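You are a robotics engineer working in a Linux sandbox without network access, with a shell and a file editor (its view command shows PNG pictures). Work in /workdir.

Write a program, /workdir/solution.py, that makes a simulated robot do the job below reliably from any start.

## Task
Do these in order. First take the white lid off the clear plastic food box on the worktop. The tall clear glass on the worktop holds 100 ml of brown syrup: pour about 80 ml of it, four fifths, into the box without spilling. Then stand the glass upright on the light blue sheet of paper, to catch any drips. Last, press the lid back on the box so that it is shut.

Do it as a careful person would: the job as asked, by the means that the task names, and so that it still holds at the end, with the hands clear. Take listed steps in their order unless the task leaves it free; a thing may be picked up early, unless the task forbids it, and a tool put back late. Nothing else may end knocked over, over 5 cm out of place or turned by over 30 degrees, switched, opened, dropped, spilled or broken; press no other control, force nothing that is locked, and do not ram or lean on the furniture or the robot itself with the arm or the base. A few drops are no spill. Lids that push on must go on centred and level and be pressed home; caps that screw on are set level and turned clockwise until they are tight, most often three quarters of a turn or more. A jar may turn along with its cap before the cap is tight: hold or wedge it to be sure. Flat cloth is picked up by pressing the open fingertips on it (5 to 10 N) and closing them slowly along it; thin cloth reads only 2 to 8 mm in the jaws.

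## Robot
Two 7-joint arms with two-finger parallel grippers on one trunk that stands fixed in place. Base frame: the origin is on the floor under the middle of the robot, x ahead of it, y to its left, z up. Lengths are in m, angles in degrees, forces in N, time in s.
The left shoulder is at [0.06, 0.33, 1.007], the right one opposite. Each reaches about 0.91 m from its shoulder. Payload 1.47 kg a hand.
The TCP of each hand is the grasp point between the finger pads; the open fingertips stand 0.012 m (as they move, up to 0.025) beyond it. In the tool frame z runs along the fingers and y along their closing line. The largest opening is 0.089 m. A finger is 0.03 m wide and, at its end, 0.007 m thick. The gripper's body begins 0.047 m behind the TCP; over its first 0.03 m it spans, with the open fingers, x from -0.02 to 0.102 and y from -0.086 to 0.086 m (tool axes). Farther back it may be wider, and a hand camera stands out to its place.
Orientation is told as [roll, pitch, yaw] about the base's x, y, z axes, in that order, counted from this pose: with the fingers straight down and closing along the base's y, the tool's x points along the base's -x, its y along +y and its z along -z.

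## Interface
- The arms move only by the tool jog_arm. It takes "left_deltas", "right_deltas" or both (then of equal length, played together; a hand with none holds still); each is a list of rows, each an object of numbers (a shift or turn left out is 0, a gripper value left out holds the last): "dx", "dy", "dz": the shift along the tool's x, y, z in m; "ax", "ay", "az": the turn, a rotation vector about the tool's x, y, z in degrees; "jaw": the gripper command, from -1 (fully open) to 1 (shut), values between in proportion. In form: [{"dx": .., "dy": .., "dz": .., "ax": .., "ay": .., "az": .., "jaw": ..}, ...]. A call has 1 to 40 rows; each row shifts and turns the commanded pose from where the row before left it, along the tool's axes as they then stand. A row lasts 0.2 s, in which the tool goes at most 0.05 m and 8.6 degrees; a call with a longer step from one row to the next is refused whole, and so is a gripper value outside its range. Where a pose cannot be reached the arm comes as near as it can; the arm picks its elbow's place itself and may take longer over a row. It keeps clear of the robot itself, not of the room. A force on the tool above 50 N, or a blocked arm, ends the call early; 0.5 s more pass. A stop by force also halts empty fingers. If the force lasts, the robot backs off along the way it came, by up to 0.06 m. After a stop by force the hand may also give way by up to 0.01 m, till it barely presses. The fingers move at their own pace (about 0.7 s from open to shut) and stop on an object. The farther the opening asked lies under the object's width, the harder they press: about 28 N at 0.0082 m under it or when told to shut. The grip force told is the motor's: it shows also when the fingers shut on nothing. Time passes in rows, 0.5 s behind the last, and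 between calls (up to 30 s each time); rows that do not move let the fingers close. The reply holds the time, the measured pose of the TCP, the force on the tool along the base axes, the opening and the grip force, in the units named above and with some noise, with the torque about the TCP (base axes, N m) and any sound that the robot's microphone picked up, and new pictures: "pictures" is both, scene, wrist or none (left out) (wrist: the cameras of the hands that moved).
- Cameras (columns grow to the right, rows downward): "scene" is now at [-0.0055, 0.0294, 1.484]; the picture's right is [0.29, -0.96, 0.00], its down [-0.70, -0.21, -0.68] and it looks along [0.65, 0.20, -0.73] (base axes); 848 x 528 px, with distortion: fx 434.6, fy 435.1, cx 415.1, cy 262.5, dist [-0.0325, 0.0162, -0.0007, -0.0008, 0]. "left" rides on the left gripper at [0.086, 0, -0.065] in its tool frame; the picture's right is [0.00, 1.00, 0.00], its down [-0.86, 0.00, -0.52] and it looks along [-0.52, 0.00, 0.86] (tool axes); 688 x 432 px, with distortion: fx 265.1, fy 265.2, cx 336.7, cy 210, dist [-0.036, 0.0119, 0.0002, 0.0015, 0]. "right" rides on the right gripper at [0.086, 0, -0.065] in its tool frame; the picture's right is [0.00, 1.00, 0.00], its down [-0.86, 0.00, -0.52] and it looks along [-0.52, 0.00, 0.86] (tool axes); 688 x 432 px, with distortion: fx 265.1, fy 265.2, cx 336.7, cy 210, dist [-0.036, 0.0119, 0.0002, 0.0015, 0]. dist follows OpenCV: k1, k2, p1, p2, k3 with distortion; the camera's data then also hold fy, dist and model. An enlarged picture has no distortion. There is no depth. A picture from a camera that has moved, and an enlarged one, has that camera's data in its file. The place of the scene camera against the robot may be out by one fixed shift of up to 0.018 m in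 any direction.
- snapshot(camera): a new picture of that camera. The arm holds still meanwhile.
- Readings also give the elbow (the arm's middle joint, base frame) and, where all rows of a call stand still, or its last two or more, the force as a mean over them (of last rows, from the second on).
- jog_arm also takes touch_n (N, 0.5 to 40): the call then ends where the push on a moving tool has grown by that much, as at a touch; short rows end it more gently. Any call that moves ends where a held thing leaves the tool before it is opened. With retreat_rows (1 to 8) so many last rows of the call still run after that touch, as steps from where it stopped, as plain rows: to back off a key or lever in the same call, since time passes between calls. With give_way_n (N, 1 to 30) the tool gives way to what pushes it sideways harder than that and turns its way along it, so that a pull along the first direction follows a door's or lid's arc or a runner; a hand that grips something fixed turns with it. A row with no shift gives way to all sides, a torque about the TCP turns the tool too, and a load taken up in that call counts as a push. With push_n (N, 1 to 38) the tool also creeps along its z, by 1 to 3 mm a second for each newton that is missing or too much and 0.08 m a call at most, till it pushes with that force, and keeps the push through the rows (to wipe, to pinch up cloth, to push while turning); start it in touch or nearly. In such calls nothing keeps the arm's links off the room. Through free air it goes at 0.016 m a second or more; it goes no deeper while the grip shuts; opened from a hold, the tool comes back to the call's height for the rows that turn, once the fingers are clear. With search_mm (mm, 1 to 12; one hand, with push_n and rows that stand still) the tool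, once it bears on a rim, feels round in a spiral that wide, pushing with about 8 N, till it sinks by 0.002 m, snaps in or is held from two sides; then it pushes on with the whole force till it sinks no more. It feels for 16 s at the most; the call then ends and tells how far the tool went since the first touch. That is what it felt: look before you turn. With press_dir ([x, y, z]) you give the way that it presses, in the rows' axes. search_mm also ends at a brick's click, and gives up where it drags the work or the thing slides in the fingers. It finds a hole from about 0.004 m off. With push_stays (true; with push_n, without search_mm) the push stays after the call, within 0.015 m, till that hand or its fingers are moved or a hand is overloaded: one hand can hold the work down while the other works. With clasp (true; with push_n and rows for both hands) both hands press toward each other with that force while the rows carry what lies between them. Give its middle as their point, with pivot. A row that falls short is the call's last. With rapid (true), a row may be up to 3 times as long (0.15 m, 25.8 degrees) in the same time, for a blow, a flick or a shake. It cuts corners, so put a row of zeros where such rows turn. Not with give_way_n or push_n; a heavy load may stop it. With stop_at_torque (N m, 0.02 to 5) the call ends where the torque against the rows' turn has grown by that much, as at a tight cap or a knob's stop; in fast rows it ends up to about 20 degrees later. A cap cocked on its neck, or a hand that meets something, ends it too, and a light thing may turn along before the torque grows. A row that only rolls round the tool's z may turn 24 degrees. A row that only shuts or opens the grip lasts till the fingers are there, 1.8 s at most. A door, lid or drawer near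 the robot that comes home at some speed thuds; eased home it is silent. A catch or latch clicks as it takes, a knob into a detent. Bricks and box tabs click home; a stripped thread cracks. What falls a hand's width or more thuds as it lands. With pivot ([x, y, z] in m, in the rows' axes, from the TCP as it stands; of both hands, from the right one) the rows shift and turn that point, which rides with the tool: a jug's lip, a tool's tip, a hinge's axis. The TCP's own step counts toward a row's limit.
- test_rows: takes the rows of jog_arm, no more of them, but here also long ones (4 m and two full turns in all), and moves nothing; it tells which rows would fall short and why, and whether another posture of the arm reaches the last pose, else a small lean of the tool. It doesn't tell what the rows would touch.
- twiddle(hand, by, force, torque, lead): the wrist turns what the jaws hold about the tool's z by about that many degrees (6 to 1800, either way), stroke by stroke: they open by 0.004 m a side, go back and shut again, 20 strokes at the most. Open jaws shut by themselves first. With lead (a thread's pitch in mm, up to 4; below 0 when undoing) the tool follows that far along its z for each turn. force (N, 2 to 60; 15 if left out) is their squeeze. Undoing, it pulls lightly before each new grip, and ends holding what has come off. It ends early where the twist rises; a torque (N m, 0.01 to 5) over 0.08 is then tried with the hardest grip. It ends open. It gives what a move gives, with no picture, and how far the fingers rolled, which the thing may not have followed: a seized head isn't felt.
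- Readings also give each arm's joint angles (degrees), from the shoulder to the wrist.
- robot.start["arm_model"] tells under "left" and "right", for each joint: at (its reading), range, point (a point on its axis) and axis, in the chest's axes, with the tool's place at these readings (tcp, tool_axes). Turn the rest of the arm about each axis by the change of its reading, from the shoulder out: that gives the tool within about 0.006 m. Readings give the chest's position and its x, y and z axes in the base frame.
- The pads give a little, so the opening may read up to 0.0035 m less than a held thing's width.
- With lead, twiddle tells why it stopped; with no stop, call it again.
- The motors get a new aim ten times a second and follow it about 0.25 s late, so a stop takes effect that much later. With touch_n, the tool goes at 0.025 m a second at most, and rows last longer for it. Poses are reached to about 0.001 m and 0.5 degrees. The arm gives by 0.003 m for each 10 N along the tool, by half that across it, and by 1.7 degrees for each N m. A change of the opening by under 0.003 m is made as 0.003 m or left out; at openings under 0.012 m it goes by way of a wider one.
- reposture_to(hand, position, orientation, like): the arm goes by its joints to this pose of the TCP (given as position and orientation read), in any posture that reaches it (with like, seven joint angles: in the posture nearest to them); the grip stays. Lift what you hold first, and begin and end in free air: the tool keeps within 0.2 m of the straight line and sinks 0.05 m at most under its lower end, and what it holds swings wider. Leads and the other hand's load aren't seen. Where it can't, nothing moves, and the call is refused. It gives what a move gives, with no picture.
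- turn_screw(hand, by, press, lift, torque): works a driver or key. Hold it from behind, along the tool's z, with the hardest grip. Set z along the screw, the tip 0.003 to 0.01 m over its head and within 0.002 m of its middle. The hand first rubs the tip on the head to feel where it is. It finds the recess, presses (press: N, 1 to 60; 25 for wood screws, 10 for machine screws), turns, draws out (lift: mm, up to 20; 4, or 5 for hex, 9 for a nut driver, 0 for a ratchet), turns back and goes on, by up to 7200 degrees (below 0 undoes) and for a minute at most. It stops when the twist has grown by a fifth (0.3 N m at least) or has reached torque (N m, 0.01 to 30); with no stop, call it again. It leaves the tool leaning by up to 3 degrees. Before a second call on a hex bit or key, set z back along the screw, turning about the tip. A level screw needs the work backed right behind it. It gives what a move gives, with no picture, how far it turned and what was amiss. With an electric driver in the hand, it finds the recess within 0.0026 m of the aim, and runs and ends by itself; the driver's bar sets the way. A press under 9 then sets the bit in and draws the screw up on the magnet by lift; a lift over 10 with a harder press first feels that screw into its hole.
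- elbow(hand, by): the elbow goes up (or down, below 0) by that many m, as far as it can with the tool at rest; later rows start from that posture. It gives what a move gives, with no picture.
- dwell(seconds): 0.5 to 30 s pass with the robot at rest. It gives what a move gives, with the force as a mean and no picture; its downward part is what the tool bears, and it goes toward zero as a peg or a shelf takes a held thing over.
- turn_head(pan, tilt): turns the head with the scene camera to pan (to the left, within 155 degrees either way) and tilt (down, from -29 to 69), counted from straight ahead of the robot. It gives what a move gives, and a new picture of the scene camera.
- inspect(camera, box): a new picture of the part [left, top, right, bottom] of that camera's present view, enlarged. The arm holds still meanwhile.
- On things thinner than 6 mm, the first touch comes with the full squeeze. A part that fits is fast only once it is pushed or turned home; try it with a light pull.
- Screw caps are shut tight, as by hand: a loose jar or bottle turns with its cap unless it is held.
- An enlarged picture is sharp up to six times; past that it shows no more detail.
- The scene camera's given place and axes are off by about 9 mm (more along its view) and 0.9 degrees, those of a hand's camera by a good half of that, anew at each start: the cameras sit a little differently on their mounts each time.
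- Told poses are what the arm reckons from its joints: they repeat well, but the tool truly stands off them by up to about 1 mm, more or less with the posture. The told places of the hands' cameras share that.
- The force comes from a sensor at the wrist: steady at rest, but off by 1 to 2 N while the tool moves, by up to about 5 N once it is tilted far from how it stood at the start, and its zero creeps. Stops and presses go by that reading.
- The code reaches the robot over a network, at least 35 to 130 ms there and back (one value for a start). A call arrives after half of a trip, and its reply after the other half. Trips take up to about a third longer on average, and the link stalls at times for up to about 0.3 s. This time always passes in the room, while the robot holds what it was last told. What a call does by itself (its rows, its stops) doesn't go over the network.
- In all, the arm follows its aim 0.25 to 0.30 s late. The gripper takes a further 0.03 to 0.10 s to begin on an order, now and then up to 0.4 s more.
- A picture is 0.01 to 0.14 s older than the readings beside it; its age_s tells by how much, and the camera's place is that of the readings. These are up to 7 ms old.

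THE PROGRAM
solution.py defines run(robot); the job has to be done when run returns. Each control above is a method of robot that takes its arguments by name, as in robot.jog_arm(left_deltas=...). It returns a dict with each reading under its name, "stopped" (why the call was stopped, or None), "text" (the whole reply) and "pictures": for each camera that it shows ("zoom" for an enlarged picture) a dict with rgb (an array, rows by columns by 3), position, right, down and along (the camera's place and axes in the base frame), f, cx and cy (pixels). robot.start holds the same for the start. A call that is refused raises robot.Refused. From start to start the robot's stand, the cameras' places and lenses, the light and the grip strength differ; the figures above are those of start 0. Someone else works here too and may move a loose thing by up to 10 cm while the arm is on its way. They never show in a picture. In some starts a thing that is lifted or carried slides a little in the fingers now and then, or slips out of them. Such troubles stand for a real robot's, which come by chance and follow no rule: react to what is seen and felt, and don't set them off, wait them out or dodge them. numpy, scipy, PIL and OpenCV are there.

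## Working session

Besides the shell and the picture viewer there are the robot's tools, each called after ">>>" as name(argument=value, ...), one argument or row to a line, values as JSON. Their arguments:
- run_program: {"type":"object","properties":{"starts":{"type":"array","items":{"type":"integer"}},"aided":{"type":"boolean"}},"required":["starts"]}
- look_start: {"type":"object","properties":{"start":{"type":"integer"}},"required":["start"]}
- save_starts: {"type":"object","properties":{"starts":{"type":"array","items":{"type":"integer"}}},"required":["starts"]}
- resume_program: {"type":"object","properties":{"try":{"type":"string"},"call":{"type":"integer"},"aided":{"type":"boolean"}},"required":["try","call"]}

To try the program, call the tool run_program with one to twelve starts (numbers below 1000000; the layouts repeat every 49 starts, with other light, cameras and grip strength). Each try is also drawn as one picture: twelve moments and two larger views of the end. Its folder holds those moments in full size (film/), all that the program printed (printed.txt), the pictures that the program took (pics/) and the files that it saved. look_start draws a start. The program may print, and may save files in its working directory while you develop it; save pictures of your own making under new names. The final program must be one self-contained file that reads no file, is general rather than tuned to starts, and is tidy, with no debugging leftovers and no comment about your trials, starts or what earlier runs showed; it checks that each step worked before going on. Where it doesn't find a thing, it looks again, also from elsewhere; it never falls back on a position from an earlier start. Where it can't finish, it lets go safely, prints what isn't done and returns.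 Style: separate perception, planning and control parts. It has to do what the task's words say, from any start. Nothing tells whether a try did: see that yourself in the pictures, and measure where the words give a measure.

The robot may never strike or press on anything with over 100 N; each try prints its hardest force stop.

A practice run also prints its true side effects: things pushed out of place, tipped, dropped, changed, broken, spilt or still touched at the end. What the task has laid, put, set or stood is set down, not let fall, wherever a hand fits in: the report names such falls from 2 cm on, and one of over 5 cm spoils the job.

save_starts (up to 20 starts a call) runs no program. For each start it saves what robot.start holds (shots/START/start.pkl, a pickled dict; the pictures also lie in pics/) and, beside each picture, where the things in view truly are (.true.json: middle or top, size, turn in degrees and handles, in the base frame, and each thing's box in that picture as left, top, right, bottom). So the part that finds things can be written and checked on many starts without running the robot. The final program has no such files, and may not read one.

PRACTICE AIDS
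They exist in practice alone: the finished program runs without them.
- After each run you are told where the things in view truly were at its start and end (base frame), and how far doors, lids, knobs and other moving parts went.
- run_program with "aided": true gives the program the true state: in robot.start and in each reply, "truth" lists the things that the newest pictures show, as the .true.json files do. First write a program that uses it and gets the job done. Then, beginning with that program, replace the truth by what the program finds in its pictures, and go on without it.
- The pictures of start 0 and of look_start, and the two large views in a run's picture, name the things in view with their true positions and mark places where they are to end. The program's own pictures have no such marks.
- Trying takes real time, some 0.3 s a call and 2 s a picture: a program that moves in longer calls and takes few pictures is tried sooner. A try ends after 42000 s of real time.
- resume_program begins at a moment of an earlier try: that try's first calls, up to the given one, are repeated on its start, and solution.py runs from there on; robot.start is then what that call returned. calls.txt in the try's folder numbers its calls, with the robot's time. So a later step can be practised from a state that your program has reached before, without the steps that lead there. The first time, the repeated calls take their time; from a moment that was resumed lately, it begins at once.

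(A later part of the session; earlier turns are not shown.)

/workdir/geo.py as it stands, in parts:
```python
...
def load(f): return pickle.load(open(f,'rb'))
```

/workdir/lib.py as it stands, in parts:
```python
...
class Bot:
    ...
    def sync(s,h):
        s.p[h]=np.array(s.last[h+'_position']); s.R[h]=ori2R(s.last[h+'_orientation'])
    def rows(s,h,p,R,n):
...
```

>>> run_program(
  starts=[0,1,2,3,5,6],
  aided=true,
)

```text
start 0: the program ran to its end; ended at 122 s after 107 calls; force stops 0; side effects: none; picture: runs/023_start0/film.png
truly, at the start (base frame, m): food box middle [0.515, 0.1, 0.944], turned -90.0 degrees; tall glass middle [0.67, -0.12, 0.989], turned -90.0 degrees; craft paper middle [0.835, -0.12, 0.914], its own corners [[0.763, -0.058, 0.914], [0.755, -0.172, 0.916], [0.907, -0.182, 0.914], [0.914, -0.069, 0.914]], 100% lying open; lid middle [0.515, 0.1, 0.973], turned -90.0 degrees
truly, at the end (base frame, m): food box middle [0.522, 0.093, 0.944], turned -90.0 degrees; tall glass middle [0.835, -0.121, 0.989], turned -101.0 degrees; craft paper middle [0.835, -0.12, 0.914], its own corners [[0.763, -0.058, 0.914], [0.755, -0.172, 0.916], [0.906, -0.182, 0.914], [0.914, -0.068, 0.914]], 100% lying open; lid middle [0.522, 0.093, 0.973], turned -90.0 degrees; crayon middle [0.742, -0.26, 0.918], turned -78.0 degrees; crayon middle [0.8, -0.255, 0.918], turned -69.0 degrees; crayon middle [0.768, -0.345, 0.918], turned -106.0 degrees; middle cupboard drawer middle [0.743, 0.0, 0.79], slid to 0.0 (shut 0.0, open 0.575); top left drawer unit drawer middle [0.743, 0.5, 0.789], slid to 0.0 (shut 0.0, open 0.575); note paper middle [0.835, 0.05, 0.914], its own corners [[0.761, 0.094, 0.914], [0.77, -0.006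, 0.916], [0.909, 0.006, 0.914], [0.9, 0.106, 0.914]], 100% lying open; glue middle [0.905, 0.347, 0.984], slid to 0.008 (shut 0.0, open 0.02); glue stick middle [0.905, 0.347, 0.957], turned -142.0 degrees; crayon middle [0.858, -0.25, 0.918], turned -104.0 degrees; glue stick knob middle [0.904, 0.347, 0.92], turned to 720.0 degrees (shut 0.0, open 1800.0); crayon middle [0.838, -0.36, 0.918], turned -96.0 degrees; folded rocket slip middle [0.914, 0.493, 0.923], its own corners [[0.853, 0.492, 0.95], [0.849, 0.474, 0.916], [0.97, 0.457, 0.916], [0.973, 0.475, 0.95]], 58% lying open
truly, parts that move: middle cupboard drawer slides from 0 (shut) to 575 (open) mm: 0 at the start, 0 to 0 on the way, 0 at the end; glue slides from 0 (shut) to 20 (open) mm: 8 at the start, 8 to 8 on the way, 8 at the end; top left drawer unit drawer slides from 0 (shut) to 575 (open) mm: 0 at the start, 0 to 0 on the way, 0 at the end; glue stick knob turns from 0 (shut) to 1800 (open) degrees: 720 at the start, -0 to 720 on the way, 720 at the end; second left drawer unit drawer slides from 0 (shut) to 575 (open) mm: 0 at the start, 0 to 0 on the way, 0 at the end; circle punch lever turns from 0 (shut) to 18 (open) degrees: -0 at the start, -0 to -0 on the way, -0 at the end
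, -0.3] F [1.2, -1.0, -0.1] gap 0.05 J [-30, 6, 22, 126, 64, 74, -137]  
t=91.8 left [0.5183, 0.1983, 0.9671] [0.2, -0.0, -0.1] F [1.9, -1.1, -1.3] gap 0.05 J [-30, 7, 22, 125, 64, 74, -136]  
t=93.7 left [0.5218, 0.1981, 0.9614] [0.1, 0.2, -0.1] F [1.5, -1.3, -1.7] gap 0.05 J [-30, 10, 22, 122, 60, 76, -129]  
TRUE lon | lid [0.522, 0.092, 0.975] -90.0 0 | food  [0.521, 0.092, 0.944] -90.0 0 | tall  [0.835, -0.121, 0.989] -101.0 0 | craft [0.835, -0.12, 0.914] None None
t=95.0 left [0.5218, 0.1982, 0.9614]  F [1.7, -1.2, -1.4] gap 0.064 J [-30, 10, 22, 122, 60, 76, -129]  
t=96.3 left [0.5209, 0.2477, 0.9613] [-0.8, -0.2, -0.2] F [1.8, -1.1, -1.2] gap 0.064 J [-33, 12, 19, 119, 56, 80, -131]  
TRUE lfree | lid [0.522, 0.093, 0.975] -90.0 0 | food  [0.521, 0.092, 0.944] -90.0 0 | tall  [0.835, -0.121, 0.989] -101.0 0 | craft [0.835, -0.12, 0.914] None None
t=98.0 left [0.521, 0.3176, 1.0421] [-0.7, -0.3, 0.6] F [1.9, -1.2, -1.3] gap 0.064 J [-38, 10, 14, 108, 52, 95, -125]  
t=99.6 right [0.721, -0.2766, 1.1132]  F [0.1, -0.3, -0.4] gap 0.0 J [-6, 14, -3, 100, 82, 55, 75]  
t=102.9 right [0.5214, 0.0431, 1.0996] [-0.6, 0.1, -0.4] F [0.4, 0.0, -0.1] gap 0.0 J [38, 28, 1, 58, -1, 94, -51]  
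t=104.2 right [0.5218, 0.093, 1.0111] [-0.2, 0.0, 0.9] F [0.3, -0.2, 0.0] gap 0.0 J [41, 32, 3, 66, -2, 82, -47]  
t=106.1 right [0.5221, 0.0933, 1.0025] [0.1, 0.3, 5.3] F [0.1, -0.4, 0.6] gap 0.0 J [41, 32, 3, 67, -2, 81, -47] stopped in row 7 (right hand): the force on the tool changed by as much as was asked; the commanded pose now lies on the row's line, as far along as the tool got 
t=108.3 right [0.5222, 0.0933, 1.0024]  F [-0.6, -1.1, 4.0] gap 0.0 J [41, 32, 3, 67, -2, 81, -46]  
t=110.6 right [0.5221, 0.0933, 1.002]  F [-3.0, -3.6, 15.0] gap 0.0 J [41, 32, 3, 68, -2, 80, -46]  
t=112.8 right [0.5224, 0.0933, 1.001]  F [-6.1, -6.8, 24.6] gap 0.0 J [41, 31, 3, 69, -2, 79, -46]  ['heard: snap']
t=115.0 right [0.5225, 0.0935, 1.0009]  F [-8.3, -8.7, 32.0] gap 0.0 J [41, 31, 3, 69, -2, 79, -46]  
t=117.3 right [0.5226, 0.0936, 1.0008]  F [-7.7, -9.0, 38.0] gap 0.0 J [41, 31, 3, 70, -2, 78, -46]  
t=118.9 right [0.5219, 0.0929, 1.0498]  F [-0.1, -0.3, 0.2] gap 0.0 J [40, 34, 3, 57, -2, 89, -46]  
t=121.5 right [0.523, -0.1059, 1.0807] [1.1, 1.2, 0.9] F [0.2, -0.6, -0.1] gap 0.0 J [26, 7, -1, 90, 0, 83, -64]  
TRUE end | lid [0.522, 0.093, 0.973] -90.0 0 | food  [0.522, 0.093, 0.944] -90.0 0 | tall  [0.835, -0.121, 0.989] -101.0 0 | craft [0.835, -0.12, 0.914] None None

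start 1: the program ran to its end; ended at 119 s after 107 calls; force stops 0; side effects: none; picture: runs/023_start1/film.png
truly, at the start (base frame, m): food box middle [0.465, 0.05, 0.944], turned -90.0 degrees; tall glass middle [0.62, -0.17, 0.989], turned -90.0 degrees; craft paper middle [0.785, -0.17, 0.914], its own corners [[0.713, -0.108, 0.914], [0.705, -0.222, 0.916], [0.857, -0.232, 0.914], [0.864, -0.118, 0.914]], 100% lying open; lid middle [0.465, 0.05, 0.973], turned -90.0 degrees
truly, at the end (base frame, m): food box middle [0.472, 0.044, 0.944], turned -90.0 degrees; tall glass middle [0.785, -0.17, 0.989], turned -100.0 degrees; craft paper middle [0.785, -0.17, 0.914], its own corners [[0.713, -0.108, 0.914], [0.705, -0.222, 0.916], [0.857, -0.232, 0.914], [0.864, -0.118, 0.914]], 100% lying open; lid middle [0.472, 0.044, 0.973], turned -90.0 degrees; crayon middle [0.692, -0.31, 0.918], turned -78.0 degrees; crayon middle [0.75, -0.305, 0.918], turned -69.0 degrees; crayon middle [0.718, -0.395, 0.918], turned -106.0 degrees; top left drawer unit drawer middle [0.693, 0.45, 0.789], slid to 0.0 (shut 0.0, open 0.575); middle cupboard drawer middle [0.693, -0.05, 0.79], slid to 0.0 (shut 0.0, open 0.575); glue middle [0.855, 0.297, 0.984], slid to 0.008 (shut 0.0, open 0.02); note paper middle [0.785, 0.0, 0.914], its own corners [[0.711, 0.044, 0.914], [0.72, -0.056, 0.916], [0.859, -0.044, 0.914], [0.85, 0.056, 0.914]], 100% lying open; glue stick middle [0.855, 0.297, 0.957], turned -142.0 degrees; crayon middle [0.808, -0.3, 0.918], turned -104.0 degrees; glue stick knob middle [0.854, 0.297, 0.92], turned to 720.0 degrees (shut 0.0, open 1800.0); crayon middle [0.788, -0.41, 0.918], turned -96.0 degrees; folded rocket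 slip middle [0.864, 0.443, 0.923], its own corners [[0.802, 0.442, 0.95], [0.799, 0.424, 0.916], [0.92, 0.407, 0.916], [0.923, 0.425, 0.95]], 58% lying open
truly, parts that move: middle cupboard drawer slides from 0 (shut) to 575 (open) mm: 0 at the start, 0 to 0 on the way, 0 at the end; glue slides from 0 (shut) to 20 (open) mm: 8 at the start, 8 to 8 on the way, 8 at the end; top left drawer unit drawer slides from 0 (shut) to 575 (open) mm: 0 at the start, 0 to 0 on the way, 0 at the end; glue stick knob turns from 0 (shut) to 1800 (open) degrees: 720 at the start, -0 to 720 on the way, 720 at the end; second left drawer unit drawer slides from 0 (shut) to 575 (open) mm: 0 at the start, 0 to 0 on the way, 0 at the end
, 0.1] gap 0.0499 J [-21, -5, 19, 138, 71, 72, -138]  
t=90.3 left [0.4671, 0.1489, 0.9665] [-1.0, -0.4, -0.7] F [-0.2, -0.2, -0.1] gap 0.0499 J [-21, -4, 19, 137, 71, 72, -138]  
t=92.2 left [0.4711, 0.1481, 0.9613] [-0.6, -0.8, -0.2] F [0.2, -0.1, 0.2] gap 0.0499 J [-21, 0, 19, 134, 68, 73, -131]  
TRUE lon | lid [0.471, 0.043, 0.976] -90.0 0 | food  [0.47, 0.043, 0.944] -90.0 0 | tall  [0.785, -0.17, 0.989] -100.0 0 | craft [0.785, -0.17, 0.914] None None
t=93.5 left [0.4712, 0.1482, 0.9613]  F [0.3, -0.2, 0.3] gap 0.064 J [-21, 0, 19, 134, 68, 73, -131]  
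t=94.7 left [0.4712, 0.1987, 0.9614] [-0.5, -0.2, -0.1] F [0.2, 0.3, 0.0] gap 0.064 J [-25, 1, 14, 132, 63, 78, -133]  
TRUE lfree | lid [0.471, 0.043, 0.975] -90.0 0 | food  [0.47, 0.043, 0.944] -90.0 0 | tall  [0.785, -0.17, 0.989] -100.0 0 | craft [0.785, -0.17, 0.914] None None
t=96.4 left [0.4712, 0.2685, 1.0417] [-0.5, -0.4, 0.2] F [0.4, -0.7, -0.1] gap 0.064 J [-30, -2, 8, 122, 56, 93, -127]  
t=97.8 right [0.6703, -0.3267, 1.1139]  F [0.2, -0.1, -0.5] gap 0.0 J [-2, 7, -15, 108, 81, 62, 72]  
t=101.0 right [0.4707, -0.007, 1.0999] [-0.3, 0.0, -0.1] F [-0.1, 0.2, -0.2] gap 0.0 J [51, 10, -14, 84, 2, 87, -54]  
t=102.3 right [0.4712, 0.0431, 1.0104] [0.2, 0.1, 0.2] F [-0.1, -0.1, -0.1] gap 0.0 J [52, 16, -12, 90, 3, 74, -50]  
t=104.1 right [0.4712, 0.0432, 1.0033] [0.2, 0.2, 6.1] F [-0.2, -0.2, 0.7] gap 0.0 J [52, 16, -12, 91, 3, 73, -50] stopped in row 6 (right hand): the force on the tool changed by as much as was asked; the commanded pose now lies on the row's line, as far along as the tool got 
t=106.3 right [0.4712, 0.0433, 1.0031]  F [-1.0, -1.0, 4.4] gap 0.0 J [52, 16, -11, 92, 3, 73, -50]  
t=108.5 right [0.4713, 0.0433, 1.0028]  F [-4.6, -4.2, 15.2] gap 0.0 J [52, 16, -11, 92, 3, 72, -50]  
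t=110.8 right [0.4718, 0.0438, 1.0017]  F [-5.5, -4.7, 22.9] gap 0.0 J [52, 15, -11, 92, 3, 72, -50]  ['heard: snap']
t=113.0 right [0.4719, 0.044, 1.0017]  F [-8.0, -6.8, 31.0] gap 0.0 J [52, 15, -11, 92, 3, 72, -50]  
t=115.2 right [0.4721, 0.0442, 1.0016]  F [-9.9, -8.4, 38.1] gap 0.0 J [52, 15, -11, 92, 3, 71, -50]  
t=116.8 right [0.471, 0.0434, 1.0545]  F [0.0, 0.1, -0.6] gap 0.0 J [51, 16, -10, 83, 3, 81, -50]  
t=118.8 right [0.4704, -0.1573, 1.0848] [-0.6, -0.7, 0.3] F [-0.1, -0.1, -0.3] gap 0.0 J [40, -7, -16, 105, -2, 82, -66]  
TRUE end | lid [0.472, 0.044, 0.973] -90.0 0 | food  [0.472, 0.044, 0.944] -90.0 0 | tall  [0.785, -0.17, 0.989] -100.0 0 | craft [0.785, -0.17, 0.914] None None

start 2: the program ran to its end; ended at 117 s after 107 calls; force stops 0; side effects: none; picture: runs/023_start2/film.png
truly, at the start (base frame, m): food box middle [0.465, 0.15, 0.944], turned -90.0 degrees; tall glass middle [0.62, -0.07, 0.989], turned -90.0 degrees; craft paper middle [0.785, -0.07, 0.914], its own corners [[0.713, -0.008, 0.914], [0.705, -0.122, 0.916], [0.857, -0.132, 0.914], [0.864, -0.018, 0.914]], 100% lying open; lid middle [0.465, 0.15, 0.973], turned -90.0 degrees; crayon middle [0.692, -0.21, 0.918], turned -78.0 degrees
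truly, at the end (base frame, m): food box middle [0.469, 0.144, 0.944], turned -91.0 degrees; tall glass middle [0.784, -0.069, 0.989], turned -100.0 degrees; craft paper middle [0.784, -0.07, 0.914], its own corners [[0.712, -0.008, 0.914], [0.705, -0.122, 0.916], [0.857, -0.132, 0.914], [0.864, -0.018, 0.914]], 100% lying open; lid middle [0.469, 0.144, 0.973], turned -91.0 degrees; crayon middle [0.692, -0.21, 0.918], turned -78.0 degrees; crayon middle [0.75, -0.205, 0.918], turned -69.0 degrees; crayon middle [0.718, -0.295, 0.918], turned -106.0 degrees; top left drawer unit drawer middle [0.693, 0.55, 0.789], slid to 0.0 (shut 0.0, open 0.575); middle cupboard drawer middle [0.693, 0.05, 0.79], slid to 0.0 (shut 0.0, open 0.575); glue middle [0.855, 0.397, 0.984], slid to 0.008 (shut 0.0, open 0.02); note paper middle [0.785, 0.1, 0.914], its own corners [[0.711, 0.144, 0.914], [0.72, 0.044, 0.916], [0.859, 0.056, 0.914], [0.85, 0.156, 0.914]], 100% lying open; glue stick middle [0.855, 0.397, 0.957], turned -142.0 degrees; crayon middle [0.808, -0.2, 0.918], turned -104.0 degrees; glue stick knob middle [0.854, 0.397, 0.92], turned to 720.0 degrees (shut 0.0, open 1800.0); crayon middle [0.788, -0.31, 0.918], turned -96.0 degrees; folded rocket slip middle [0.864, 0.543, 0.923], its own corners [[0.802, 0.542, 0.95], [0.799, 0.524, 0.916], [0.92, 0.507, 0.916], [0.923, 0.525, 0.95]], 58% lying open
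truly, parts that move: middle cupboard drawer slides from 0 (shut) to 575 (open) mm: 0 at the start, 0 to 0 on the way, 0 at the end; glue slides from 0 (shut) to 20 (open) mm: 8 at the start, 8 to 8 on the way, 8 at the end; top left drawer unit drawer slides from 0 (shut) to 575 (open) mm: 0 at the start, 0 to 0 on the way, 0 at the end; glue stick knob turns from 0 (shut) to 1800 (open) degrees: 720 at the start, -0 to 720 on the way, 720 at the end; second left drawer unit drawer slides from 0 (shut) to 575 (open) mm: 0 at the start, 0 to 0 on the way, 0 at the end
.1, 0.7, -0.9] F [-0.1, 0.1, 0.7] gap 0.05 J [-11, -1, -8, 134, 60, 82, -142]  
t=88.7 left [0.4661, 0.2499, 0.9665] [-1.0, 0.6, -0.7] F [-0.5, -0.2, 0.1] gap 0.05 J [-11, 0, -7, 133, 60, 81, -141]  
t=90.4 left [0.4701, 0.25, 0.9607] [-0.6, 1.1, -0.8] F [-0.4, -0.2, -0.1] gap 0.05 J [-11, 3, -7, 129, 59, 84, -136]  
TRUE lon | lid [0.469, 0.144, 0.977] -91.0 1 | food  [0.468, 0.144, 0.944] -91.0 0 | tall  [0.784, -0.069, 0.989] -100.0 0 | craft [0.784, -0.07, 0.914] None None
t=91.6 left [0.47, 0.2502, 0.9605]  F [-0.1, -0.1, 0.4] gap 0.064 J [-11, 4, -7, 129, 58, 84, -135]  
t=92.8 left [0.4707, 0.2999, 0.9613] [0.0, 1.0, -0.2] F [-0.4, -0.5, 0.2] gap 0.064 J [-14, 7, -10, 125, 55, 89, -138]  
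TRUE lfree | lid [0.469, 0.144, 0.975] -91.0 0 | food  [0.469, 0.144, 0.944] -91.0 0 | tall  [0.784, -0.069, 0.989] -100.0 0 | craft [0.784, -0.07, 0.914] None None
t=94.3 left [0.4702, 0.3703, 1.0407] [-0.5, 1.4, -0.8] F [-0.1, -0.4, 0.1] gap 0.064 J [-20, 7, -15, 111, 50, 104, -132]  
t=96.4 right [0.6695, -0.2273, 1.1128]  F [-0.4, -0.3, 0.1] gap 0.0 J [3, 3, -6, 113, 85, 49, 73]  
t=99.5 right [0.4687, 0.0945, 1.0999] [-0.3, 0.5, -0.1] F [0.3, -0.4, 0.1] gap 0.0 J [46, 26, 0, 60, 0, 94, -44]  
t=100.6 right [0.469, 0.1449, 1.0112] [0.0, 0.9, 1.0] F [0.3, -0.2, 0.5] gap 0.0 J [49, 32, 1, 65, -1, 82, -40]  
t=102.3 right [0.4687, 0.1448, 1.0042] [-0.3, 0.8, 7.0] F [0.0, -0.3, 0.8] gap 0.0 J [49, 32, 1, 67, -1, 81, -40] stopped in row 6 (right hand): the force on the tool changed by as much as was asked; the commanded pose now lies on the row's line, as far along as the tool got 
t=104.5 right [0.4689, 0.1447, 1.004]  F [-0.3, -0.9, 4.4] gap 0.0 J [49, 32, 1, 67, -1, 81, -40]  
t=106.6 right [0.4688, 0.1447, 1.0037]  F [-2.1, -1.9, 14.8] gap 0.0 J [49, 31, 1, 68, -1, 80, -40]  
t=108.8 right [0.4685, 0.1445, 1.0025]  F [-5.1, -5.4, 25.2] gap 0.0 J [49, 31, 1, 69, -1, 79, -40]  ['heard: snap']
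t=111.0 right [0.4686, 0.1446, 1.0025]  F [-6.5, -7.4, 31.4] gap 0.0 J [49, 31, 1, 69, -1, 79, -40]  
t=113.2 right [0.4687, 0.1448, 1.0024]  F [-7.9, -8.9, 37.5] gap 0.0 J [49, 31, 1, 69, -1, 78, -40]  
t=114.7 right [0.4693, 0.1441, 1.0512]  F [0.4, -0.4, 0.4] gap 0.0 J [48, 34, 2, 56, -1, 90, -40]  
t=117.2 right [0.4695, -0.0556, 1.0824] [0.2, 0.3, 1.2] F [0.4, -0.4, 0.1] gap 0.0 J [36, 3, -2, 95, 0, 82, -56]  
TRUE end | lid [0.469, 0.144, 0.973] -91.0 0 | food  [0.469, 0.144, 0.944] -91.0 0 | tall  [0.784, -0.069, 0.989] -100.0 0 | craft [0.784, -0.07, 0.914] None None

start 3: the program ran to its end; ended at 118 s after 107 calls; force stops 0; side effects: none; picture: runs/023_start3/film.png
truly, at the start (base frame, m): food box middle [0.415, 0.1, 0.944], turned -90.0 degrees; tall glass middle [0.57, -0.12, 0.989], turned -90.0 degrees; craft paper middle [0.735, -0.12, 0.914], its own corners [[0.663, -0.058, 0.914], [0.655, -0.172, 0.916], [0.807, -0.182, 0.914], [0.814, -0.069, 0.914]], 100% lying open; lid middle [0.415, 0.1, 0.973], turned -90.0 degrees; crayon middle [0.642, -0.26, 0.918], turned -78.0 degrees
truly, at the end (base frame, m): food box middle [0.422, 0.094, 0.944], turned -90.0 degrees; tall glass middle [0.735, -0.12, 0.989], turned -101.0 degrees; craft paper middle [0.735, -0.12, 0.914], its own corners [[0.663, -0.058, 0.914], [0.655, -0.172, 0.916], [0.807, -0.183, 0.914], [0.814, -0.069, 0.914]], 100% lying open; lid middle [0.422, 0.094, 0.973], turned -90.0 degrees; crayon middle [0.642, -0.26, 0.918], turned -78.0 degrees; crayon middle [0.7, -0.255, 0.918], turned -69.0 degrees; crayon middle [0.668, -0.345, 0.918], turned -106.0 degrees; top left drawer unit drawer middle [0.643, 0.5, 0.789], slid to 0.0 (shut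 0.0, open 0.575); middle cupboard drawer middle [0.643, 0.0, 0.79], slid to 0.0 (shut 0.0, open 0.575); glue middle [0.805, 0.347, 0.984], slid to 0.008 (shut 0.0, open 0.02); note paper middle [0.735, 0.05, 0.914], its own corners [[0.661, 0.094, 0.914], [0.67, -0.006, 0.916], [0.809, 0.006, 0.914], [0.8, 0.106, 0.914]], 100% lying open; glue stick middle [0.805, 0.347, 0.957], turned -142.0 degrees; crayon middle [0.758, -0.25, 0.918], turned -104.0 degrees; crayon middle [0.738, -0.36, 0.918], turned -96.0 degrees; folded rocket slip middle [0.814, 0.493, 0.923], its own corners [[0.753, 0.492, 0.95], [0.749, 0.474, 0.916], [0.87, 0.457, 0.916], [0.873, 0.475, 0.95]], 58% lying open
truly, parts that move: middle cupboard drawer slides from 0 (shut) to 575 (open) mm: 0 at the start, 0 to 0 on the way, 0 at the end; glue slides from 0 (shut) to 20 (open) mm: 8 at the start, 8 to 8 on the way, 8 at the end; top left drawer unit drawer slides from 0 (shut) to 575 (open) mm: 0 at the start, 0 to 0 on the way, 0 at the end; glue stick knob turns from 0 (shut) to 1800 (open) degrees: 720 at the start, -0 to 720 on the way, 720 at the end; second left drawer unit drawer slides from 0 (shut) to 575 (open) mm: 0 at the start, 0 to 0 on the way, 0 at the end
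.3] gap 0.0502 J [-17, -13, 5, 146, 65, 78, -141]  
t=89.3 left [0.4175, 0.1986, 0.9674] [-0.6, -0.7, 0.2] F [-0.1, -0.1, -0.5] gap 0.0502 J [-17, -12, 5, 145, 65, 78, -141]  
t=91.1 left [0.4211, 0.1988, 0.9615] [-0.6, -0.1, -0.0] F [-0.2, -0.8, -0.6] gap 0.0502 J [-17, -8, 5, 142, 62, 80, -134]  
TRUE lon | lid [0.421, 0.093, 0.976] -90.0 0 | food  [0.421, 0.093, 0.944] -90.0 0 | tall  [0.735, -0.12, 0.989] -101.0 0 | craft [0.735, -0.12, 0.914] None None
t=92.3 left [0.4211, 0.1989, 0.9616]  F [0.2, -0.9, -0.4] gap 0.064 J [-17, -8, 5, 142, 62, 80, -134]  
t=93.5 left [0.4213, 0.2491, 0.9615] [-0.4, 0.2, -0.0] F [0.3, -0.7, -0.2] gap 0.064 J [-20, -5, 0, 138, 57, 84, -137]  
TRUE lfree | lid [0.421, 0.093, 0.975] -90.0 0 | food  [0.421, 0.093, 0.944] -90.0 0 | tall  [0.735, -0.12, 0.989] -101.0 0 | craft [0.735, -0.12, 0.914] None None
t=95.1 left [0.4211, 0.319, 1.0422] [-0.6, 0.1, 0.7] F [0.5, -0.5, -0.2] gap 0.064 J [-25, -6, -6, 126, 50, 99, -131]  
t=96.5 right [0.6205, -0.2766, 1.1133]  F [-0.9, -0.6, -2.2] gap 0.0 J [-8, -5, -3, 121, 83, 56, 71]  
t=99.5 right [0.4209, 0.0433, 1.0999] [-0.1, 0.3, -0.1] F [-0.3, 0.1, 0.0] gap 0.0 J [62, 9, -18, 84, 3, 87, -46]  
t=100.7 right [0.421, 0.0927, 1.0112] [0.0, -0.3, 1.0] F [-0.3, 0.2, 0.4] gap 0.0 J [63, 16, -15, 90, 4, 75, -43]  
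t=102.5 right [0.4208, 0.0933, 1.0034] [-0.2, 0.3, 6.2] F [-0.6, -0.2, 0.4] gap 0.0 J [62, 16, -15, 91, 4, 74, -43] stopped in row 6 (right hand): the force on the tool changed by as much as was asked; the commanded pose now lies on the row's line, as far along as the tool got 
t=104.7 right [0.4209, 0.0934, 1.0032]  F [-1.5, -1.3, 4.6] gap 0.0 J [62, 16, -15, 91, 4, 73, -43]  
t=106.9 right [0.4209, 0.0935, 1.0029]  F [-3.4, -2.3, 14.0] gap 0.0 J [62, 16, -15, 92, 4, 73, -43]  
t=109.0 right [0.4213, 0.0939, 1.0017]  F [-7.0, -6.3, 25.2] gap 0.0 J [62, 16, -15, 92, 4, 72, -43]  ['heard: snap']
t=111.2 right [0.4214, 0.0941, 1.0017]  F [-7.2, -7.6, 30.5] gap 0.0 J [62, 16, -15, 92, 4, 72, -43]  
t=113.6 right [0.4216, 0.0943, 1.0016]  F [-9.3, -9.8, 37.4] gap 0.0 J [62, 16, -15, 92, 4, 72, -43]  
t=115.0 right [0.4214, 0.0926, 1.0535]  F [-0.6, -0.1, -0.4] gap 0.0 J [61, 16, -14, 83, 4, 82, -43]  
t=117.5 right [0.42, -0.1065, 1.0837] [-1.4, 0.9, 0.2] F [-0.5, -0.4, -0.1] gap 0.0 J [52, -11, -18, 109, -4, 82, -55]  
TRUE end | lid [0.422, 0.094, 0.973] -90.0 0 | food  [0.422, 0.094, 0.944] -90.0 0 | tall  [0.735, -0.12, 0.989] -101.0 0 | craft [0.735, -0.12, 0.914] None None

start 5: the program ran to its end; ended at 115 s after 107 calls; force stops 0; side effects: none; picture: runs/023_start5/film.png
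truly, at the start (base frame, m): food box middle [0.515, 0.1, 0.944], turned -90.0 degrees; tall glass middle [0.67, -0.12, 0.989], turned -90.0 degrees; craft paper middle [0.835, -0.12, 0.914], its own corners [[0.763, -0.058, 0.914], [0.755, -0.172, 0.916], [0.907, -0.182, 0.914], [0.914, -0.069, 0.914]], 100% lying open; lid middle [0.515, 0.1, 0.973], turned -90.0 degrees
truly, at the end (base frame, m): food box middle [0.522, 0.093, 0.944], turned -90.0 degrees; tall glass middle [0.836, -0.12, 0.989], turned -100.0 degrees; craft paper middle [0.834, -0.12, 0.914], its own corners [[0.762, -0.058, 0.914], [0.755, -0.172, 0.916], [0.907, -0.182, 0.914], [0.914, -0.069, 0.914]], 100% lying open; lid middle [0.522, 0.093, 0.973], turned -90.0 degrees; crayon middle [0.742, -0.26, 0.918], turned -78.0 degrees; crayon middle [0.8, -0.255, 0.918], turned -69.0 degrees; crayon middle [0.768, -0.345, 0.918], turned -106.0 degrees; middle cupboard drawer middle [0.743, 0.0, 0.79], slid to 0.0 (shut 0.0, open 0.575); top left drawer unit drawer middle [0.743, 0.5, 0.789], slid to 0.0 (shut 0.0, open 0.575); note paper middle [0.835, 0.05, 0.914], its own corners [[0.761, 0.094, 0.914], [0.77, -0.006, 0.916], [0.909, 0.006, 0.914], [0.9, 0.106, 0.914]], 100% lying open; glue middle [0.905, 0.347, 0.984], slid to 0.008 (shut 0.0, open 0.02); glue stick middle [0.905, 0.347, 0.957], turned -142.0 degrees; crayon middle [0.858, -0.25, 0.918], turned -104.0 degrees; glue stick knob middle [0.904, 0.347, 0.92], turned to 720.0 degrees (shut 0.0, open 1800.0); crayon middle [0.838, -0.36, 0.918], turned -96.0 degrees; folded rocket slip middle [0.914, 0.493, 0.923], its own corners [[0.853, 0.492, 0.95], [0.849, 0.474, 0.916], [0.97, 0.457, 0.916], [0.973, 0.475, 0.95]], 58%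 lying open
truly, parts that move: middle cupboard drawer slides from 0 (shut) to 575 (open) mm: 0 at the start, 0 to 0 on the way, 0 at the end; glue slides from 0 (shut) to 20 (open) mm: 8 at the start, 8 to 8 on the way, 8 at the end; top left drawer unit drawer slides from 0 (shut) to 575 (open) mm: 0 at the start, 0 to 0 on the way, 0 at the end; glue stick knob turns from 0 (shut) to 1800 (open) degrees: 720 at the start, -0 to 720 on the way, 720 at the end; second left drawer unit drawer slides from 0 (shut) to 575 (open) mm: 0 at the start, 0 to 0 on the way, 0 at the end; circle punch lever turns from 0 (shut) to 18 (open) degrees: -0 at the start, -0 to -0 on the way, -0 at the end
 -0.2, 0.1] F [-0.2, 0.4, 0.5] gap 0.05 J [-30, 6, 22, 127, 64, 74, -137]  
t=87.4 left [0.5184, 0.1976, 0.9668] [0.3, -0.7, -0.4] F [-0.5, 0.5, 0.0] gap 0.05 J [-30, 7, 22, 126, 64, 74, -137]  
t=89.2 left [0.5221, 0.198, 0.9609] [0.4, 0.1, -0.6] F [-0.5, 0.5, 0.1] gap 0.05 J [-30, 10, 22, 122, 61, 76, -130]  
TRUE lon | lid [0.522, 0.093, 0.975] -90.0 0 | food  [0.521, 0.093, 0.944] -90.0 0 | tall  [0.836, -0.12, 0.989] -100.0 0 | craft [0.834, -0.12, 0.914] None None
t=90.4 left [0.5221, 0.198, 0.961]  F [-0.4, 0.6, 0.3] gap 0.0641 J [-30, 10, 22, 122, 61, 76, -130]  
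t=91.6 left [0.5215, 0.2474, 0.9612] [-0.2, -0.5, -0.3] F [-0.5, 0.3, -0.1] gap 0.0641 J [-33, 12, 18, 119, 57, 80, -131]  
TRUE lfree | lid [0.522, 0.093, 0.975] -90.0 0 | food  [0.521, 0.093, 0.944] -90.0 0 | tall  [0.836, -0.12, 0.989] -100.0 0 | craft [0.834, -0.12, 0.914] None None
t=93.2 left [0.5217, 0.3182, 1.0411] [0.0, 0.3, -0.4] F [0.1, 0.0, -0.1] gap 0.0641 J [-38, 10, 14, 108, 52, 95, -125]  
t=94.6 right [0.7208, -0.277, 1.1143]  F [-2.2, -0.3, -1.6] gap 0.0 J [-6, 14, -4, 100, 82, 55, 75]  
t=97.8 right [0.5221, 0.0433, 1.1004] [0.1, 0.3, 0.4] F [-0.1, -0.6, 0.0] gap 0.0 J [41, 27, -3, 58, 1, 94, -52]  
t=99.2 right [0.5216, 0.0937, 1.0096] [-0.4, 0.7, -0.6] F [0.3, -0.5, -0.3] gap 0.0 J [43, 32, -1, 66, 1, 82, -48]  
t=101.0 right [0.5222, 0.0934, 1.0038] [0.2, 0.4, 6.6] F [-0.1, -0.3, 0.4] gap 0.0 J [43, 32, -1, 67, 1, 81, -48] stopped in row 6 (right hand): the force on the tool changed by as much as was asked; the commanded pose now lies on the row's line, as far along as the tool got 
t=103.2 right [0.5222, 0.0935, 1.0036]  F [-1.2, -1.3, 5.1] gap 0.0 J [43, 32, -1, 67, 1, 81, -48]  
t=105.3 right [0.522, 0.0937, 1.0032]  F [-3.2, -3.3, 14.9] gap 0.0 J [43, 32, -1, 68, 1, 80, -48]  
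t=107.5 right [0.5218, 0.0934, 1.0021]  F [-6.4, -5.1, 25.6] gap 0.0 J [43, 31, -1, 69, 1, 79, -48]  ['heard: snap']
t=109.7 right [0.5219, 0.0935, 1.0021]  F [-8.0, -6.7, 31.7] gap 0.0 J [43, 31, -1, 69, 0, 79, -48]  
t=111.9 right [0.5221, 0.0937, 1.002]  F [-9.4, -7.9, 38.0] gap 0.0 J [43, 31, -1, 69, 0, 78, -48]  
t=113.5 right [0.5218, 0.0927, 1.0515]  F [-0.2, 0.1, 0.1] gap 0.0 J [43, 34, 0, 56, 0, 90, -48]  
t=115.3 right [0.5217, -0.1063, 1.0812] [-0.1, 1.0, -0.3] F [-0.2, -0.8, -0.2] gap 0.0 J [30, 7, -5, 90, 1, 83, -65]  
TRUE end | lid [0.522, 0.093, 0.973] -90.0 0 | food  [0.522, 0.093, 0.944] -90.0 0 | tall  [0.836, -0.12, 0.989] -100.0 0 | craft [0.834, -0.12, 0.914] None None

start 6: the program ran to its end; ended at 119 s after 107 calls; force stops 0; side effects: none; picture: runs/023_start6/film.png
truly, at the start (base frame, m): food box middle [0.465, 0.05, 0.944], turned -90.0 degrees; tall glass middle [0.62, -0.17, 0.989], turned -90.0 degrees; craft paper middle [0.785, -0.17, 0.914], its own corners [[0.713, -0.108, 0.914], [0.705, -0.222, 0.916], [0.857, -0.232, 0.914], [0.864, -0.119, 0.914]], 100% lying open; lid middle [0.465, 0.05, 0.973], turned -90.0 degrees
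truly, at the end (base frame, m): food box middle [0.473, 0.043, 0.944], turned -90.0 degrees; tall glass middle [0.786, -0.171, 0.989], turned -104.0 degrees; craft paper middle [0.785, -0.17, 0.914], its own corners [[0.713, -0.108, 0.914], [0.705, -0.222, 0.916], [0.857, -0.232, 0.914], [0.864, -0.119, 0.914]], 100% lying open; lid middle [0.473, 0.043, 0.973], turned -90.0 degrees; crayon middle [0.692, -0.31, 0.918], turned -78.0 degrees; crayon middle [0.75, -0.305, 0.918], turned -69.0 degrees; crayon middle [0.718, -0.395, 0.918], turned -106.0 degrees; top left drawer unit drawer middle [0.693, 0.45, 0.789], slid to 0.0 (shut 0.0, open 0.575); middle cupboard drawer middle [0.693, -0.05, 0.79], slid to 0.0 (shut 0.0, open 0.575); glue middle [0.855, 0.297, 0.984], slid to 0.008 (shut 0.0, open 0.02); note paper middle [0.785, 0.0, 0.914], its own corners [[0.711, 0.044, 0.914], [0.72, -0.056, 0.916], [0.859, -0.044, 0.914], [0.85, 0.056, 0.914]], 100% lying open; glue stick middle [0.855, 0.297, 0.957], turned -142.0 degrees; crayon middle [0.808, -0.3, 0.918], turned -104.0 degrees; glue stick knob middle [0.854, 0.297, 0.92], turned to 720.0 degrees (shut 0.0, open 1800.0); crayon middle [0.788, -0.41, 0.918], turned -96.0 degrees; folded rocket slip middle [0.864, 0.443, 0.923], its own corners [[0.803, 0.442, 0.95], [0.799, 0.424, 0.916], [0.92, 0.407, 0.916], [0.923, 0.425, 0.95]], 58% lying open
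truly, parts that move: middle cupboard drawer slides from 0 (shut) to 575 (open) mm: 0 at the start, 0 to 0 on the way, 0 at the end; glue slides from 0 (shut) to 20 (open) mm: 8 at the start, 8 to 8 on the way, 8 at the end; top left drawer unit drawer slides from 0 (shut) to 575 (open) mm: 0 at the start, 0 to 0 on the way, 0 at the end; glue stick knob turns from 0 (shut) to 1800 (open) degrees: 720 at the start, -0 to 720 on the way, 720 at the end; second left drawer unit drawer slides from 0 (shut) to 575 (open) mm: 0 at the start, 0 to 0 on the way, 0 at the end
0.1, 0.0, 0.2] gap 0.05 J [-21, -5, 19, 138, 72, 72, -138]  
t=90.6 left [0.4684, 0.1477, 0.9669] [0.3, -0.6, -0.3] F [-0.5, -0.1, -0.6] gap 0.05 J [-21, -4, 19, 137, 71, 71, -137]  
t=92.5 left [0.472, 0.1481, 0.9612] [0.3, 0.2, -0.3] F [-0.4, 0.0, -1.0] gap 0.05 J [-21, 0, 19, 134, 68, 73, -131]  
TRUE lon | lid [0.472, 0.043, 0.977] -90.0 1 | food  [0.472, 0.043, 0.944] -90.0 0 | tall  [0.786, -0.171, 0.989] -104.0 0 | craft [0.785, -0.17, 0.914] None None
t=93.8 left [0.4721, 0.1481, 0.9613]  F [-0.5, -0.2, -0.6] gap 0.0639 J [-21, 0, 19, 133, 68, 73, -131]  
t=95.0 left [0.4716, 0.198, 0.9609] [-0.1, 0.1, -0.6] F [-0.3, -0.3, -0.5] gap 0.0639 J [-24, 1, 15, 132, 63, 78, -133]  
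TRUE lfree | lid [0.472, 0.043, 0.975] -90.0 0 | food  [0.472, 0.043, 0.944] -90.0 0 | tall  [0.786, -0.171, 0.989] -104.0 0 | craft [0.785, -0.17, 0.914] None None
t=96.8 left [0.4717, 0.2681, 1.0417] [0.0, 0.2, 0.2] F [-0.1, 0.1, -0.4] gap 0.0639 J [-30, -2, 8, 122, 56, 93, -126]  
t=98.2 right [0.6707, -0.3267, 1.1146]  F [1.5, 0.2, -0.5] gap 0.0 J [-2, 7, -15, 108, 81, 63, 72]  
t=101.5 right [0.4722, -0.0068, 1.1003] [0.2, 0.2, 0.3] F [0.4, -0.4, -0.3] gap 0.0 J [50, 10, -13, 83, 2, 87, -54]  
t=102.7 right [0.4723, 0.0428, 1.0103] [0.3, -0.2, 0.1] F [0.4, -0.5, 0.4] gap 0.0 J [51, 16, -11, 90, 3, 75, -50]  
t=104.4 right [0.472, 0.0433, 1.0037] [0.0, 0.3, 6.5] F [0.1, -0.6, 0.5] gap 0.0 J [51, 16, -10, 91, 3, 74, -50] stopped in row 5 (right hand): the force on the tool changed by as much as was asked; the commanded pose now lies on the row's line, as far along as the tool got 
t=106.6 right [0.4722, 0.0436, 1.0035]  F [-1.1, -1.6, 5.8] gap 0.0 J [51, 16, -10, 91, 3, 73, -50]  
t=108.9 right [0.4724, 0.0436, 1.0032]  F [-3.6, -2.7, 14.9] gap 0.0 J [51, 16, -10, 92, 3, 73, -50]  
t=111.1 right [0.4723, 0.0438, 1.002]  F [-7.8, -6.5, 26.0] gap 0.0 J [51, 16, -10, 92, 3, 72, -50]  ['heard: snap']
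t=113.4 right [0.4724, 0.044, 1.002]  F [-8.2, -7.4, 31.1] gap 0.0 J [51, 16, -10, 92, 3, 72, -50]  
t=115.6 right [0.4726, 0.0441, 1.0019]  F [-9.9, -9.1, 37.9] gap 0.0 J [51, 15, -10, 92, 3, 72, -50]  
t=117.1 right [0.472, 0.0429, 1.0534]  F [0.2, -0.2, -0.1] gap 0.0 J [50, 16, -9, 83, 3, 81, -50]  
t=118.9 right [0.4716, -0.1569, 1.0832] [-0.4, 0.2, -0.2] F [0.1, -0.4, -0.4] gap 0.0 J [40, -6, -16, 105, -2, 82, -66]  
TRUE end | lid [0.473, 0.043, 0.973] -90.0 0 | food  [0.473, 0.043, 0.944] -90.0 0 | tall  [0.786, -0.171, 0.989] -104.0 0 | craft [0.785, -0.17, 0.914] None None
```

```bash
cd /workdir; for s in 0 1 2 3 5 6; do echo == $s; grep -E "MOVED|heard" runs/023_start$s/printed.txt | cut -c1-170; done; grep TRUE runs/023_start6/printed.txt | cut -c1-150; ls -la runs/023_start6
```

```text
== 0
t=29.3 right [0.5148, 0.0333, 0.9474] [-0.2, 0.8, 1.4] F [0.5, 1.6, 2.8] gap 0.0788 J [23, 12, 6, 114, 52, 44, -97]  ['heard: pop']
t=29.3 left [0.5153, 0.2059, 0.96]  F [1.8, -1.5, 1.7] gap 0.05 J [-32, 10, 23, 123, 61, 77, -131]  ['heard: pop']
t=112.8 right [0.5224, 0.0933, 1.001]  F [-6.1, -6.8, 24.6] gap 0.0 J [41, 31, 3, 69, -2, 79, -46]  ['heard: snap']
== 1
t=29.0 right [0.465, -0.0174, 0.9469] [0.0, 0.1, 0.9] F [0.4, 0.9, 0.8] gap 0.0788 J [29, 0, -2, 128, 54, 45, -101]  ['heard: pop']
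t=29.0 left [0.4653, 0.1549, 0.9594]  F [0.4, -1.7, 2.9] gap 0.0499 J [-25, 0, 21, 135, 68, 74, -132]  ['heard: pop']
t=110.8 right [0.4718, 0.0438, 1.0017]  F [-5.5, -4.7, 22.9] gap 0.0 J [52, 15, -11, 92, 3, 72, -50]  ['heard: snap']
== 2
t=28.2 right [0.465, 0.0833, 0.9473] [0.0, 0.8, 1.3] F [-0.5, 1.9, 3.4] gap 0.0788 J [32, 9, 6, 119, 54, 38, -92]  ['heard: pop']
t=28.2 left [0.4653, 0.2563, 0.9587]  F [0.0, -0.5, 3.1] gap 0.05 J [-14, 4, -5, 130, 58, 85, -136]  ['heard: pop']
t=108.8 right [0.4685, 0.1445, 1.0025]  F [-5.1, -5.4, 25.2] gap 0.0 J [49, 31, 1, 69, -1, 79, -40]  ['heard: snap']
== 3
t=28.6 right [0.4151, 0.0326, 0.9469] [0.1, 0.1, 0.9] F [-1.7, -0.5, 2.2] gap 0.0789 J [23, -3, 14, 133, 58, 39, -97]  ['heard: pop']
t=28.6 left [0.415, 0.2055, 0.9599]  F [0.5, -0.9, 2.4] gap 0.0502 J [-20, -8, 6, 142, 62, 81, -136]  ['heard: pop']
t=109.0 right [0.4213, 0.0939, 1.0017]  F [-7.0, -6.3, 25.2] gap 0.0 J [62, 16, -15, 92, 4, 72, -43]  ['heard: snap']
== 5
t=28.1 right [0.5148, 0.0327, 0.9473] [-0.2, 0.2, 1.3] F [-2.6, -0.6, 4.0] gap 0.0788 J [24, 12, 5, 115, 52, 44, -96]  ['heard: pop']
t=28.1 left [0.5151, 0.2048, 0.9598]  F [-0.1, -1.1, 2.4] gap 0.05 J [-32, 10, 23, 123, 61, 76, -131]  ['heard: pop']
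t=107.5 right [0.5218, 0.0934, 1.0021]  F [-6.4, -5.1, 25.6] gap 0.0 J [43, 31, -1, 69, 1, 79, -48]  ['heard: snap']
== 6
t=28.5 right [0.4655, -0.0168, 0.947] [0.5, 0.7, 1.0] F [0.8, 0.5, 3.4] gap 0.0789 J [29, 0, -2, 128, 54, 45, -101]  ['heard: pop']
t=28.5 left [0.465, 0.1555, 0.9594]  F [0.1, -0.9, 2.6] gap 0.05 J [-25, 0, 21, 135, 68, 74, -132]  ['heard: pop']
t=111.1 right [0.4723, 0.0438, 1.002]  F [-7.8, -6.5, 26.0] gap 0.0 J [51, 16, -10, 92, 3, 72, -50]  ['heard: snap']
TRUE mid | lid [0.465, 0.05, 0.973] -90.0 0 | food  [0.465, 0.05, 0.944] -90.0 0 | tall  [0.62, -0.17, 0.989] -90.0 0 | craft [0.785, -0.17, 0.914] No
TRUE mid | lid [0.465, 0.05, 0.973] -90.0 0 | food  [0.465, 0.05, 0.944] -90.0 0 | tall  [0.62, -0.17, 0.989] -90.0 0 | craft [0.785, -0.17, 0.914] No
TRUE hover | lid [0.465, 0.05, 0.973] -90.0 0 | food  [0.465, 0.05, 0.944] -90.0 0 | tall  [0.62, -0.17, 0.989] -90.0 0 | craft [0.785, -0.17, 0.914] 
TRUE pre | lid [0.465, 0.05, 0.973] -90.0 0 | food  [0.465, 0.05, 0.944] -90.0 0 | tall  [0.62, -0.17, 0.989] -90.0 0 | craft [0.785, -0.17, 0.914] No
TRUE gripped | lid [0.465, 0.05, 0.973] -90.0 0 | food  [0.465, 0.05, 0.944] -90.0 0 | tall  [0.62, -0.17, 0.989] -90.0 0 | craft [0.785, -0.17, 0.914
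TRUE peeled | lid [0.465, 0.05, 0.975] -90.0 0 | food  [0.465, 0.05, 0.944] -90.0 0 | tall  [0.62, -0.17, 0.989] -90.0 0 | craft [0.785, -0.17, 0.914]
TRUE lifted | lid [0.465, 0.05, 1.012] -90.0 0 | food  [0.465, 0.05, 0.945] -90.0 1 | tall  [0.62, -0.17, 0.989] -90.0 0 | craft [0.785, -0.17, 0.914]
TRUE open | lid [0.465, 0.249, 0.969] -90.0 4 | food  [0.465, 0.05, 0.944] -90.0 0 | tall  [0.62, -0.17, 0.989] -90.0 0 | craft [0.785, -0.17, 0.914] 
TRUE ghover | lid [0.465, 0.249, 0.969] -90.0 4 | food  [0.465, 0.05, 0.944] -90.0 0 | tall  [0.62, -0.17, 0.989] -90.0 0 | craft [0.785, -0.17, 0.914
TRUE gpre | lid [0.465, 0.249, 0.969] -90.0 4 | food  [0.465, 0.05, 0.944] -90.0 0 | tall  [0.62, -0.17, 0.989] -90.0 0 | craft [0.785, -0.17, 0.914] 
TRUE ggrip | lid [0.465, 0.249, 0.969] -90.0 4 | food  [0.465, 0.05, 0.944] -90.0 0 | tall  [0.62, -0.17, 0.989] -90.0 0 | craft [0.785, -0.17, 0.914]
TRUE glift | lid [0.465, 0.249, 0.969] -90.0 4 | food  [0.465, 0.05, 0.944] -90.0 0 | tall  [0.62, -0.17, 1.009] -90.0 0 | craft [0.785, -0.17, 0.914]
TRUE gpour | lid [0.465, 0.249, 0.969] -90.0 4 | food  [0.465, 0.05, 0.944] -90.0 0 | tall  [0.526, 0.019, 1.069] -84.0 0 | craft [0.785, -0.17, 0.914
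TRUE gover | lid [0.465, 0.249, 0.969] -90.0 4 | food  [0.465, 0.05, 0.944] -90.0 0 | tall  [0.785, -0.171, 1.029] -104.0 1 | craft [0.785, -0.17, 0.9
TRUE gdown | lid [0.465, 0.249, 0.969] -90.0 4 | food  [0.465, 0.05, 0.944] -90.0 0 | tall  [0.786, -0.171, 0.989] -104.0 0 | craft [0.785, -0.17, 0.9
TRUE lover | lid [0.461, 0.06, 1.015] -90.0 8 | food  [0.465, 0.05, 0.944] -90.0 0 | tall  [0.786, -0.171, 0.989] -104.0 0 | craft [0.785, -0.17, 0.91
TRUE lon | lid [0.472, 0.043, 0.977] -90.0 1 | food  [0.472, 0.043, 0.944] -90.0 0 | tall  [0.786, -0.171, 0.989] -104.0 0 | craft [0.785, -0.17, 0.91
TRUE lfree | lid [0.472, 0.043, 0.975] -90.0 0 | food  [0.472, 0.043, 0.944] -90.0 0 | tall  [0.786, -0.171, 0.989] -104.0 0 | craft [0.785, -0.17, 0.
TRUE end | lid [0.473, 0.043, 0.973] -90.0 0 | food  [0.473, 0.043, 0.944] -90.0 0 | tall  [0.786, -0.171, 0.989] -104.0 0 | craft [0.785, -0.17, 0.91
total 63472
drwxr-xr-x  4 agent agent     4096 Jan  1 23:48 .
drwxr-xr-x 27 agent agent     4096 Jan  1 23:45 ..
-rw-r--r--  1 agent agent     1996 Jan  1  1970 calls.txt
drwxr-xr-x  2 agent agent     4096 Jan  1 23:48 film
-rw-r--r--  1 agent agent  1798539 Jan  1  1970 film.png
-rw-r--r--  1 agent agent 63140314 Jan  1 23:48 log.pkl
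drwxr-xr-x  2 agent agent     4096 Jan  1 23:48 pics
-rw-r--r--  1 agent agent    10121 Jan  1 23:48 printed.txt
-rw-r--r--  1 agent agent    12256 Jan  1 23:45 solution.py
```

```bash
cd /workdir && cat > inhand.py <<'EOF'
import sys
from lib import *
for d in sys.argv[1:]:
    log=pickle.load(open(d+'/log.pkl','rb')); print('==',d)
    o={'lid':[], 'tall glass':[]}; T={}
    first={}
    for e in log:
        if 'read' not in e: continue
        for n,h,tags in(('lid','left',('gripped','peeled','lifted','open','ghover','glift','gpour','gdown','lover')),('tall glass','right',('ggrip','glift','gpour','gover'))):
            if e['tag'] in tags and n in e['truth'] and not any(x[0]==e['tag'] for x in o[n]):
                r=e['read']; t=e['truth'][n]
                v=(np.array(t['centre'])-r[h+'_position'])*1000
                o[n].append((e['tag'],np.round(v).astype(int).tolist(),t['tilt']))
    for n in o: print('  ',n[:4],' '.join(f"{a}{b}{c}".replace(' ','') for a,b,c in o[n]))
EOF
python inhand.py runs/023_start*
```

```text
== runs/023_start0
   lid gripped[0,-106,14]0 peeled[0,-105,15]1 lifted[0,-105,15]0 open[0,-106,14]0 ghover[0,-106,14]0 glift[0,-106,15]0 gpour[0,-106,15]0 gdown[0,-106,15]0 lover[-1,-102,32]12
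   tall ggrip[0,0,-25]0 glift[0,0,-24]0 gpour[0,0,-25]0 gover[0,-1,-24]0
== runs/023_start1
   lid gripped[0,-106,14]0 peeled[0,-105,16]0 lifted[0,-105,16]1 open[0,-105,15]0 ghover[0,-106,15]0 glift[0,-105,15]0 gpour[0,-105,15]0 gdown[0,-105,15]0 lover[-2,-102,30]11
   tall ggrip[-1,0,-25]0 glift[0,-1,-25]0 gpour[0,0,-25]0 gover[0,-1,-26]0
== runs/023_start2
   lid gripped[-1,-107,15]0 peeled[-1,-107,16]0 lifted[-1,-106,16]0 open[-1,-107,16]0 ghover[-1,-106,16]0 glift[-1,-106,16]0 gpour[-1,-106,15]0 gdown[-1,-107,15]0 lover[-3,-102,31]12
   tall ggrip[-1,1,-24]0 glift[-1,1,-24]0 gpour[-1,0,-24]0 gover[0,1,-25]0
== runs/023_start3
   lid gripped[0,-106,14]0 peeled[0,-105,16]0 lifted[0,-106,15]0 open[0,-106,16]0 ghover[0,-106,16]0 glift[0,-105,15]0 gpour[0,-106,15]0 gdown[0,-106,15]0 lover[-1,-102,31]11
   tall ggrip[0,0,-24]0 glift[0,0,-24]0 gpour[1,-1,-25]0 gover[1,0,-24]0
== runs/023_start5
   lid gripped[0,-105,14]0 peeled[0,-105,15]0 lifted[0,-105,15]0 open[0,-106,15]0 ghover[1,-105,15]0 glift[0,-105,15]0 gpour[0,-105,15]0 gdown[0,-105,15]0 lover[-2,-102,31]11
   tall ggrip[0,0,-25]0 glift[0,0,-25]0 gpour[0,0,-24]0 gover[0,0,-25]0
== runs/023_start6
   lid gripped[0,-106,14]0 peeled[0,-106,15]0 lifted[0,-106,15]0 open[0,-107,9]4 ghover[0,-107,9]4 glift[0,-107,9]4 gpour[0,-107,9]4 gdown[0,-107,9]4 lover[-1,-104,25]8
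   tall ggrip[0,0,-24]0 glift[0,0,-25]0 gpour[1,-1,-26]0 gover[0,-1,-25]1
```

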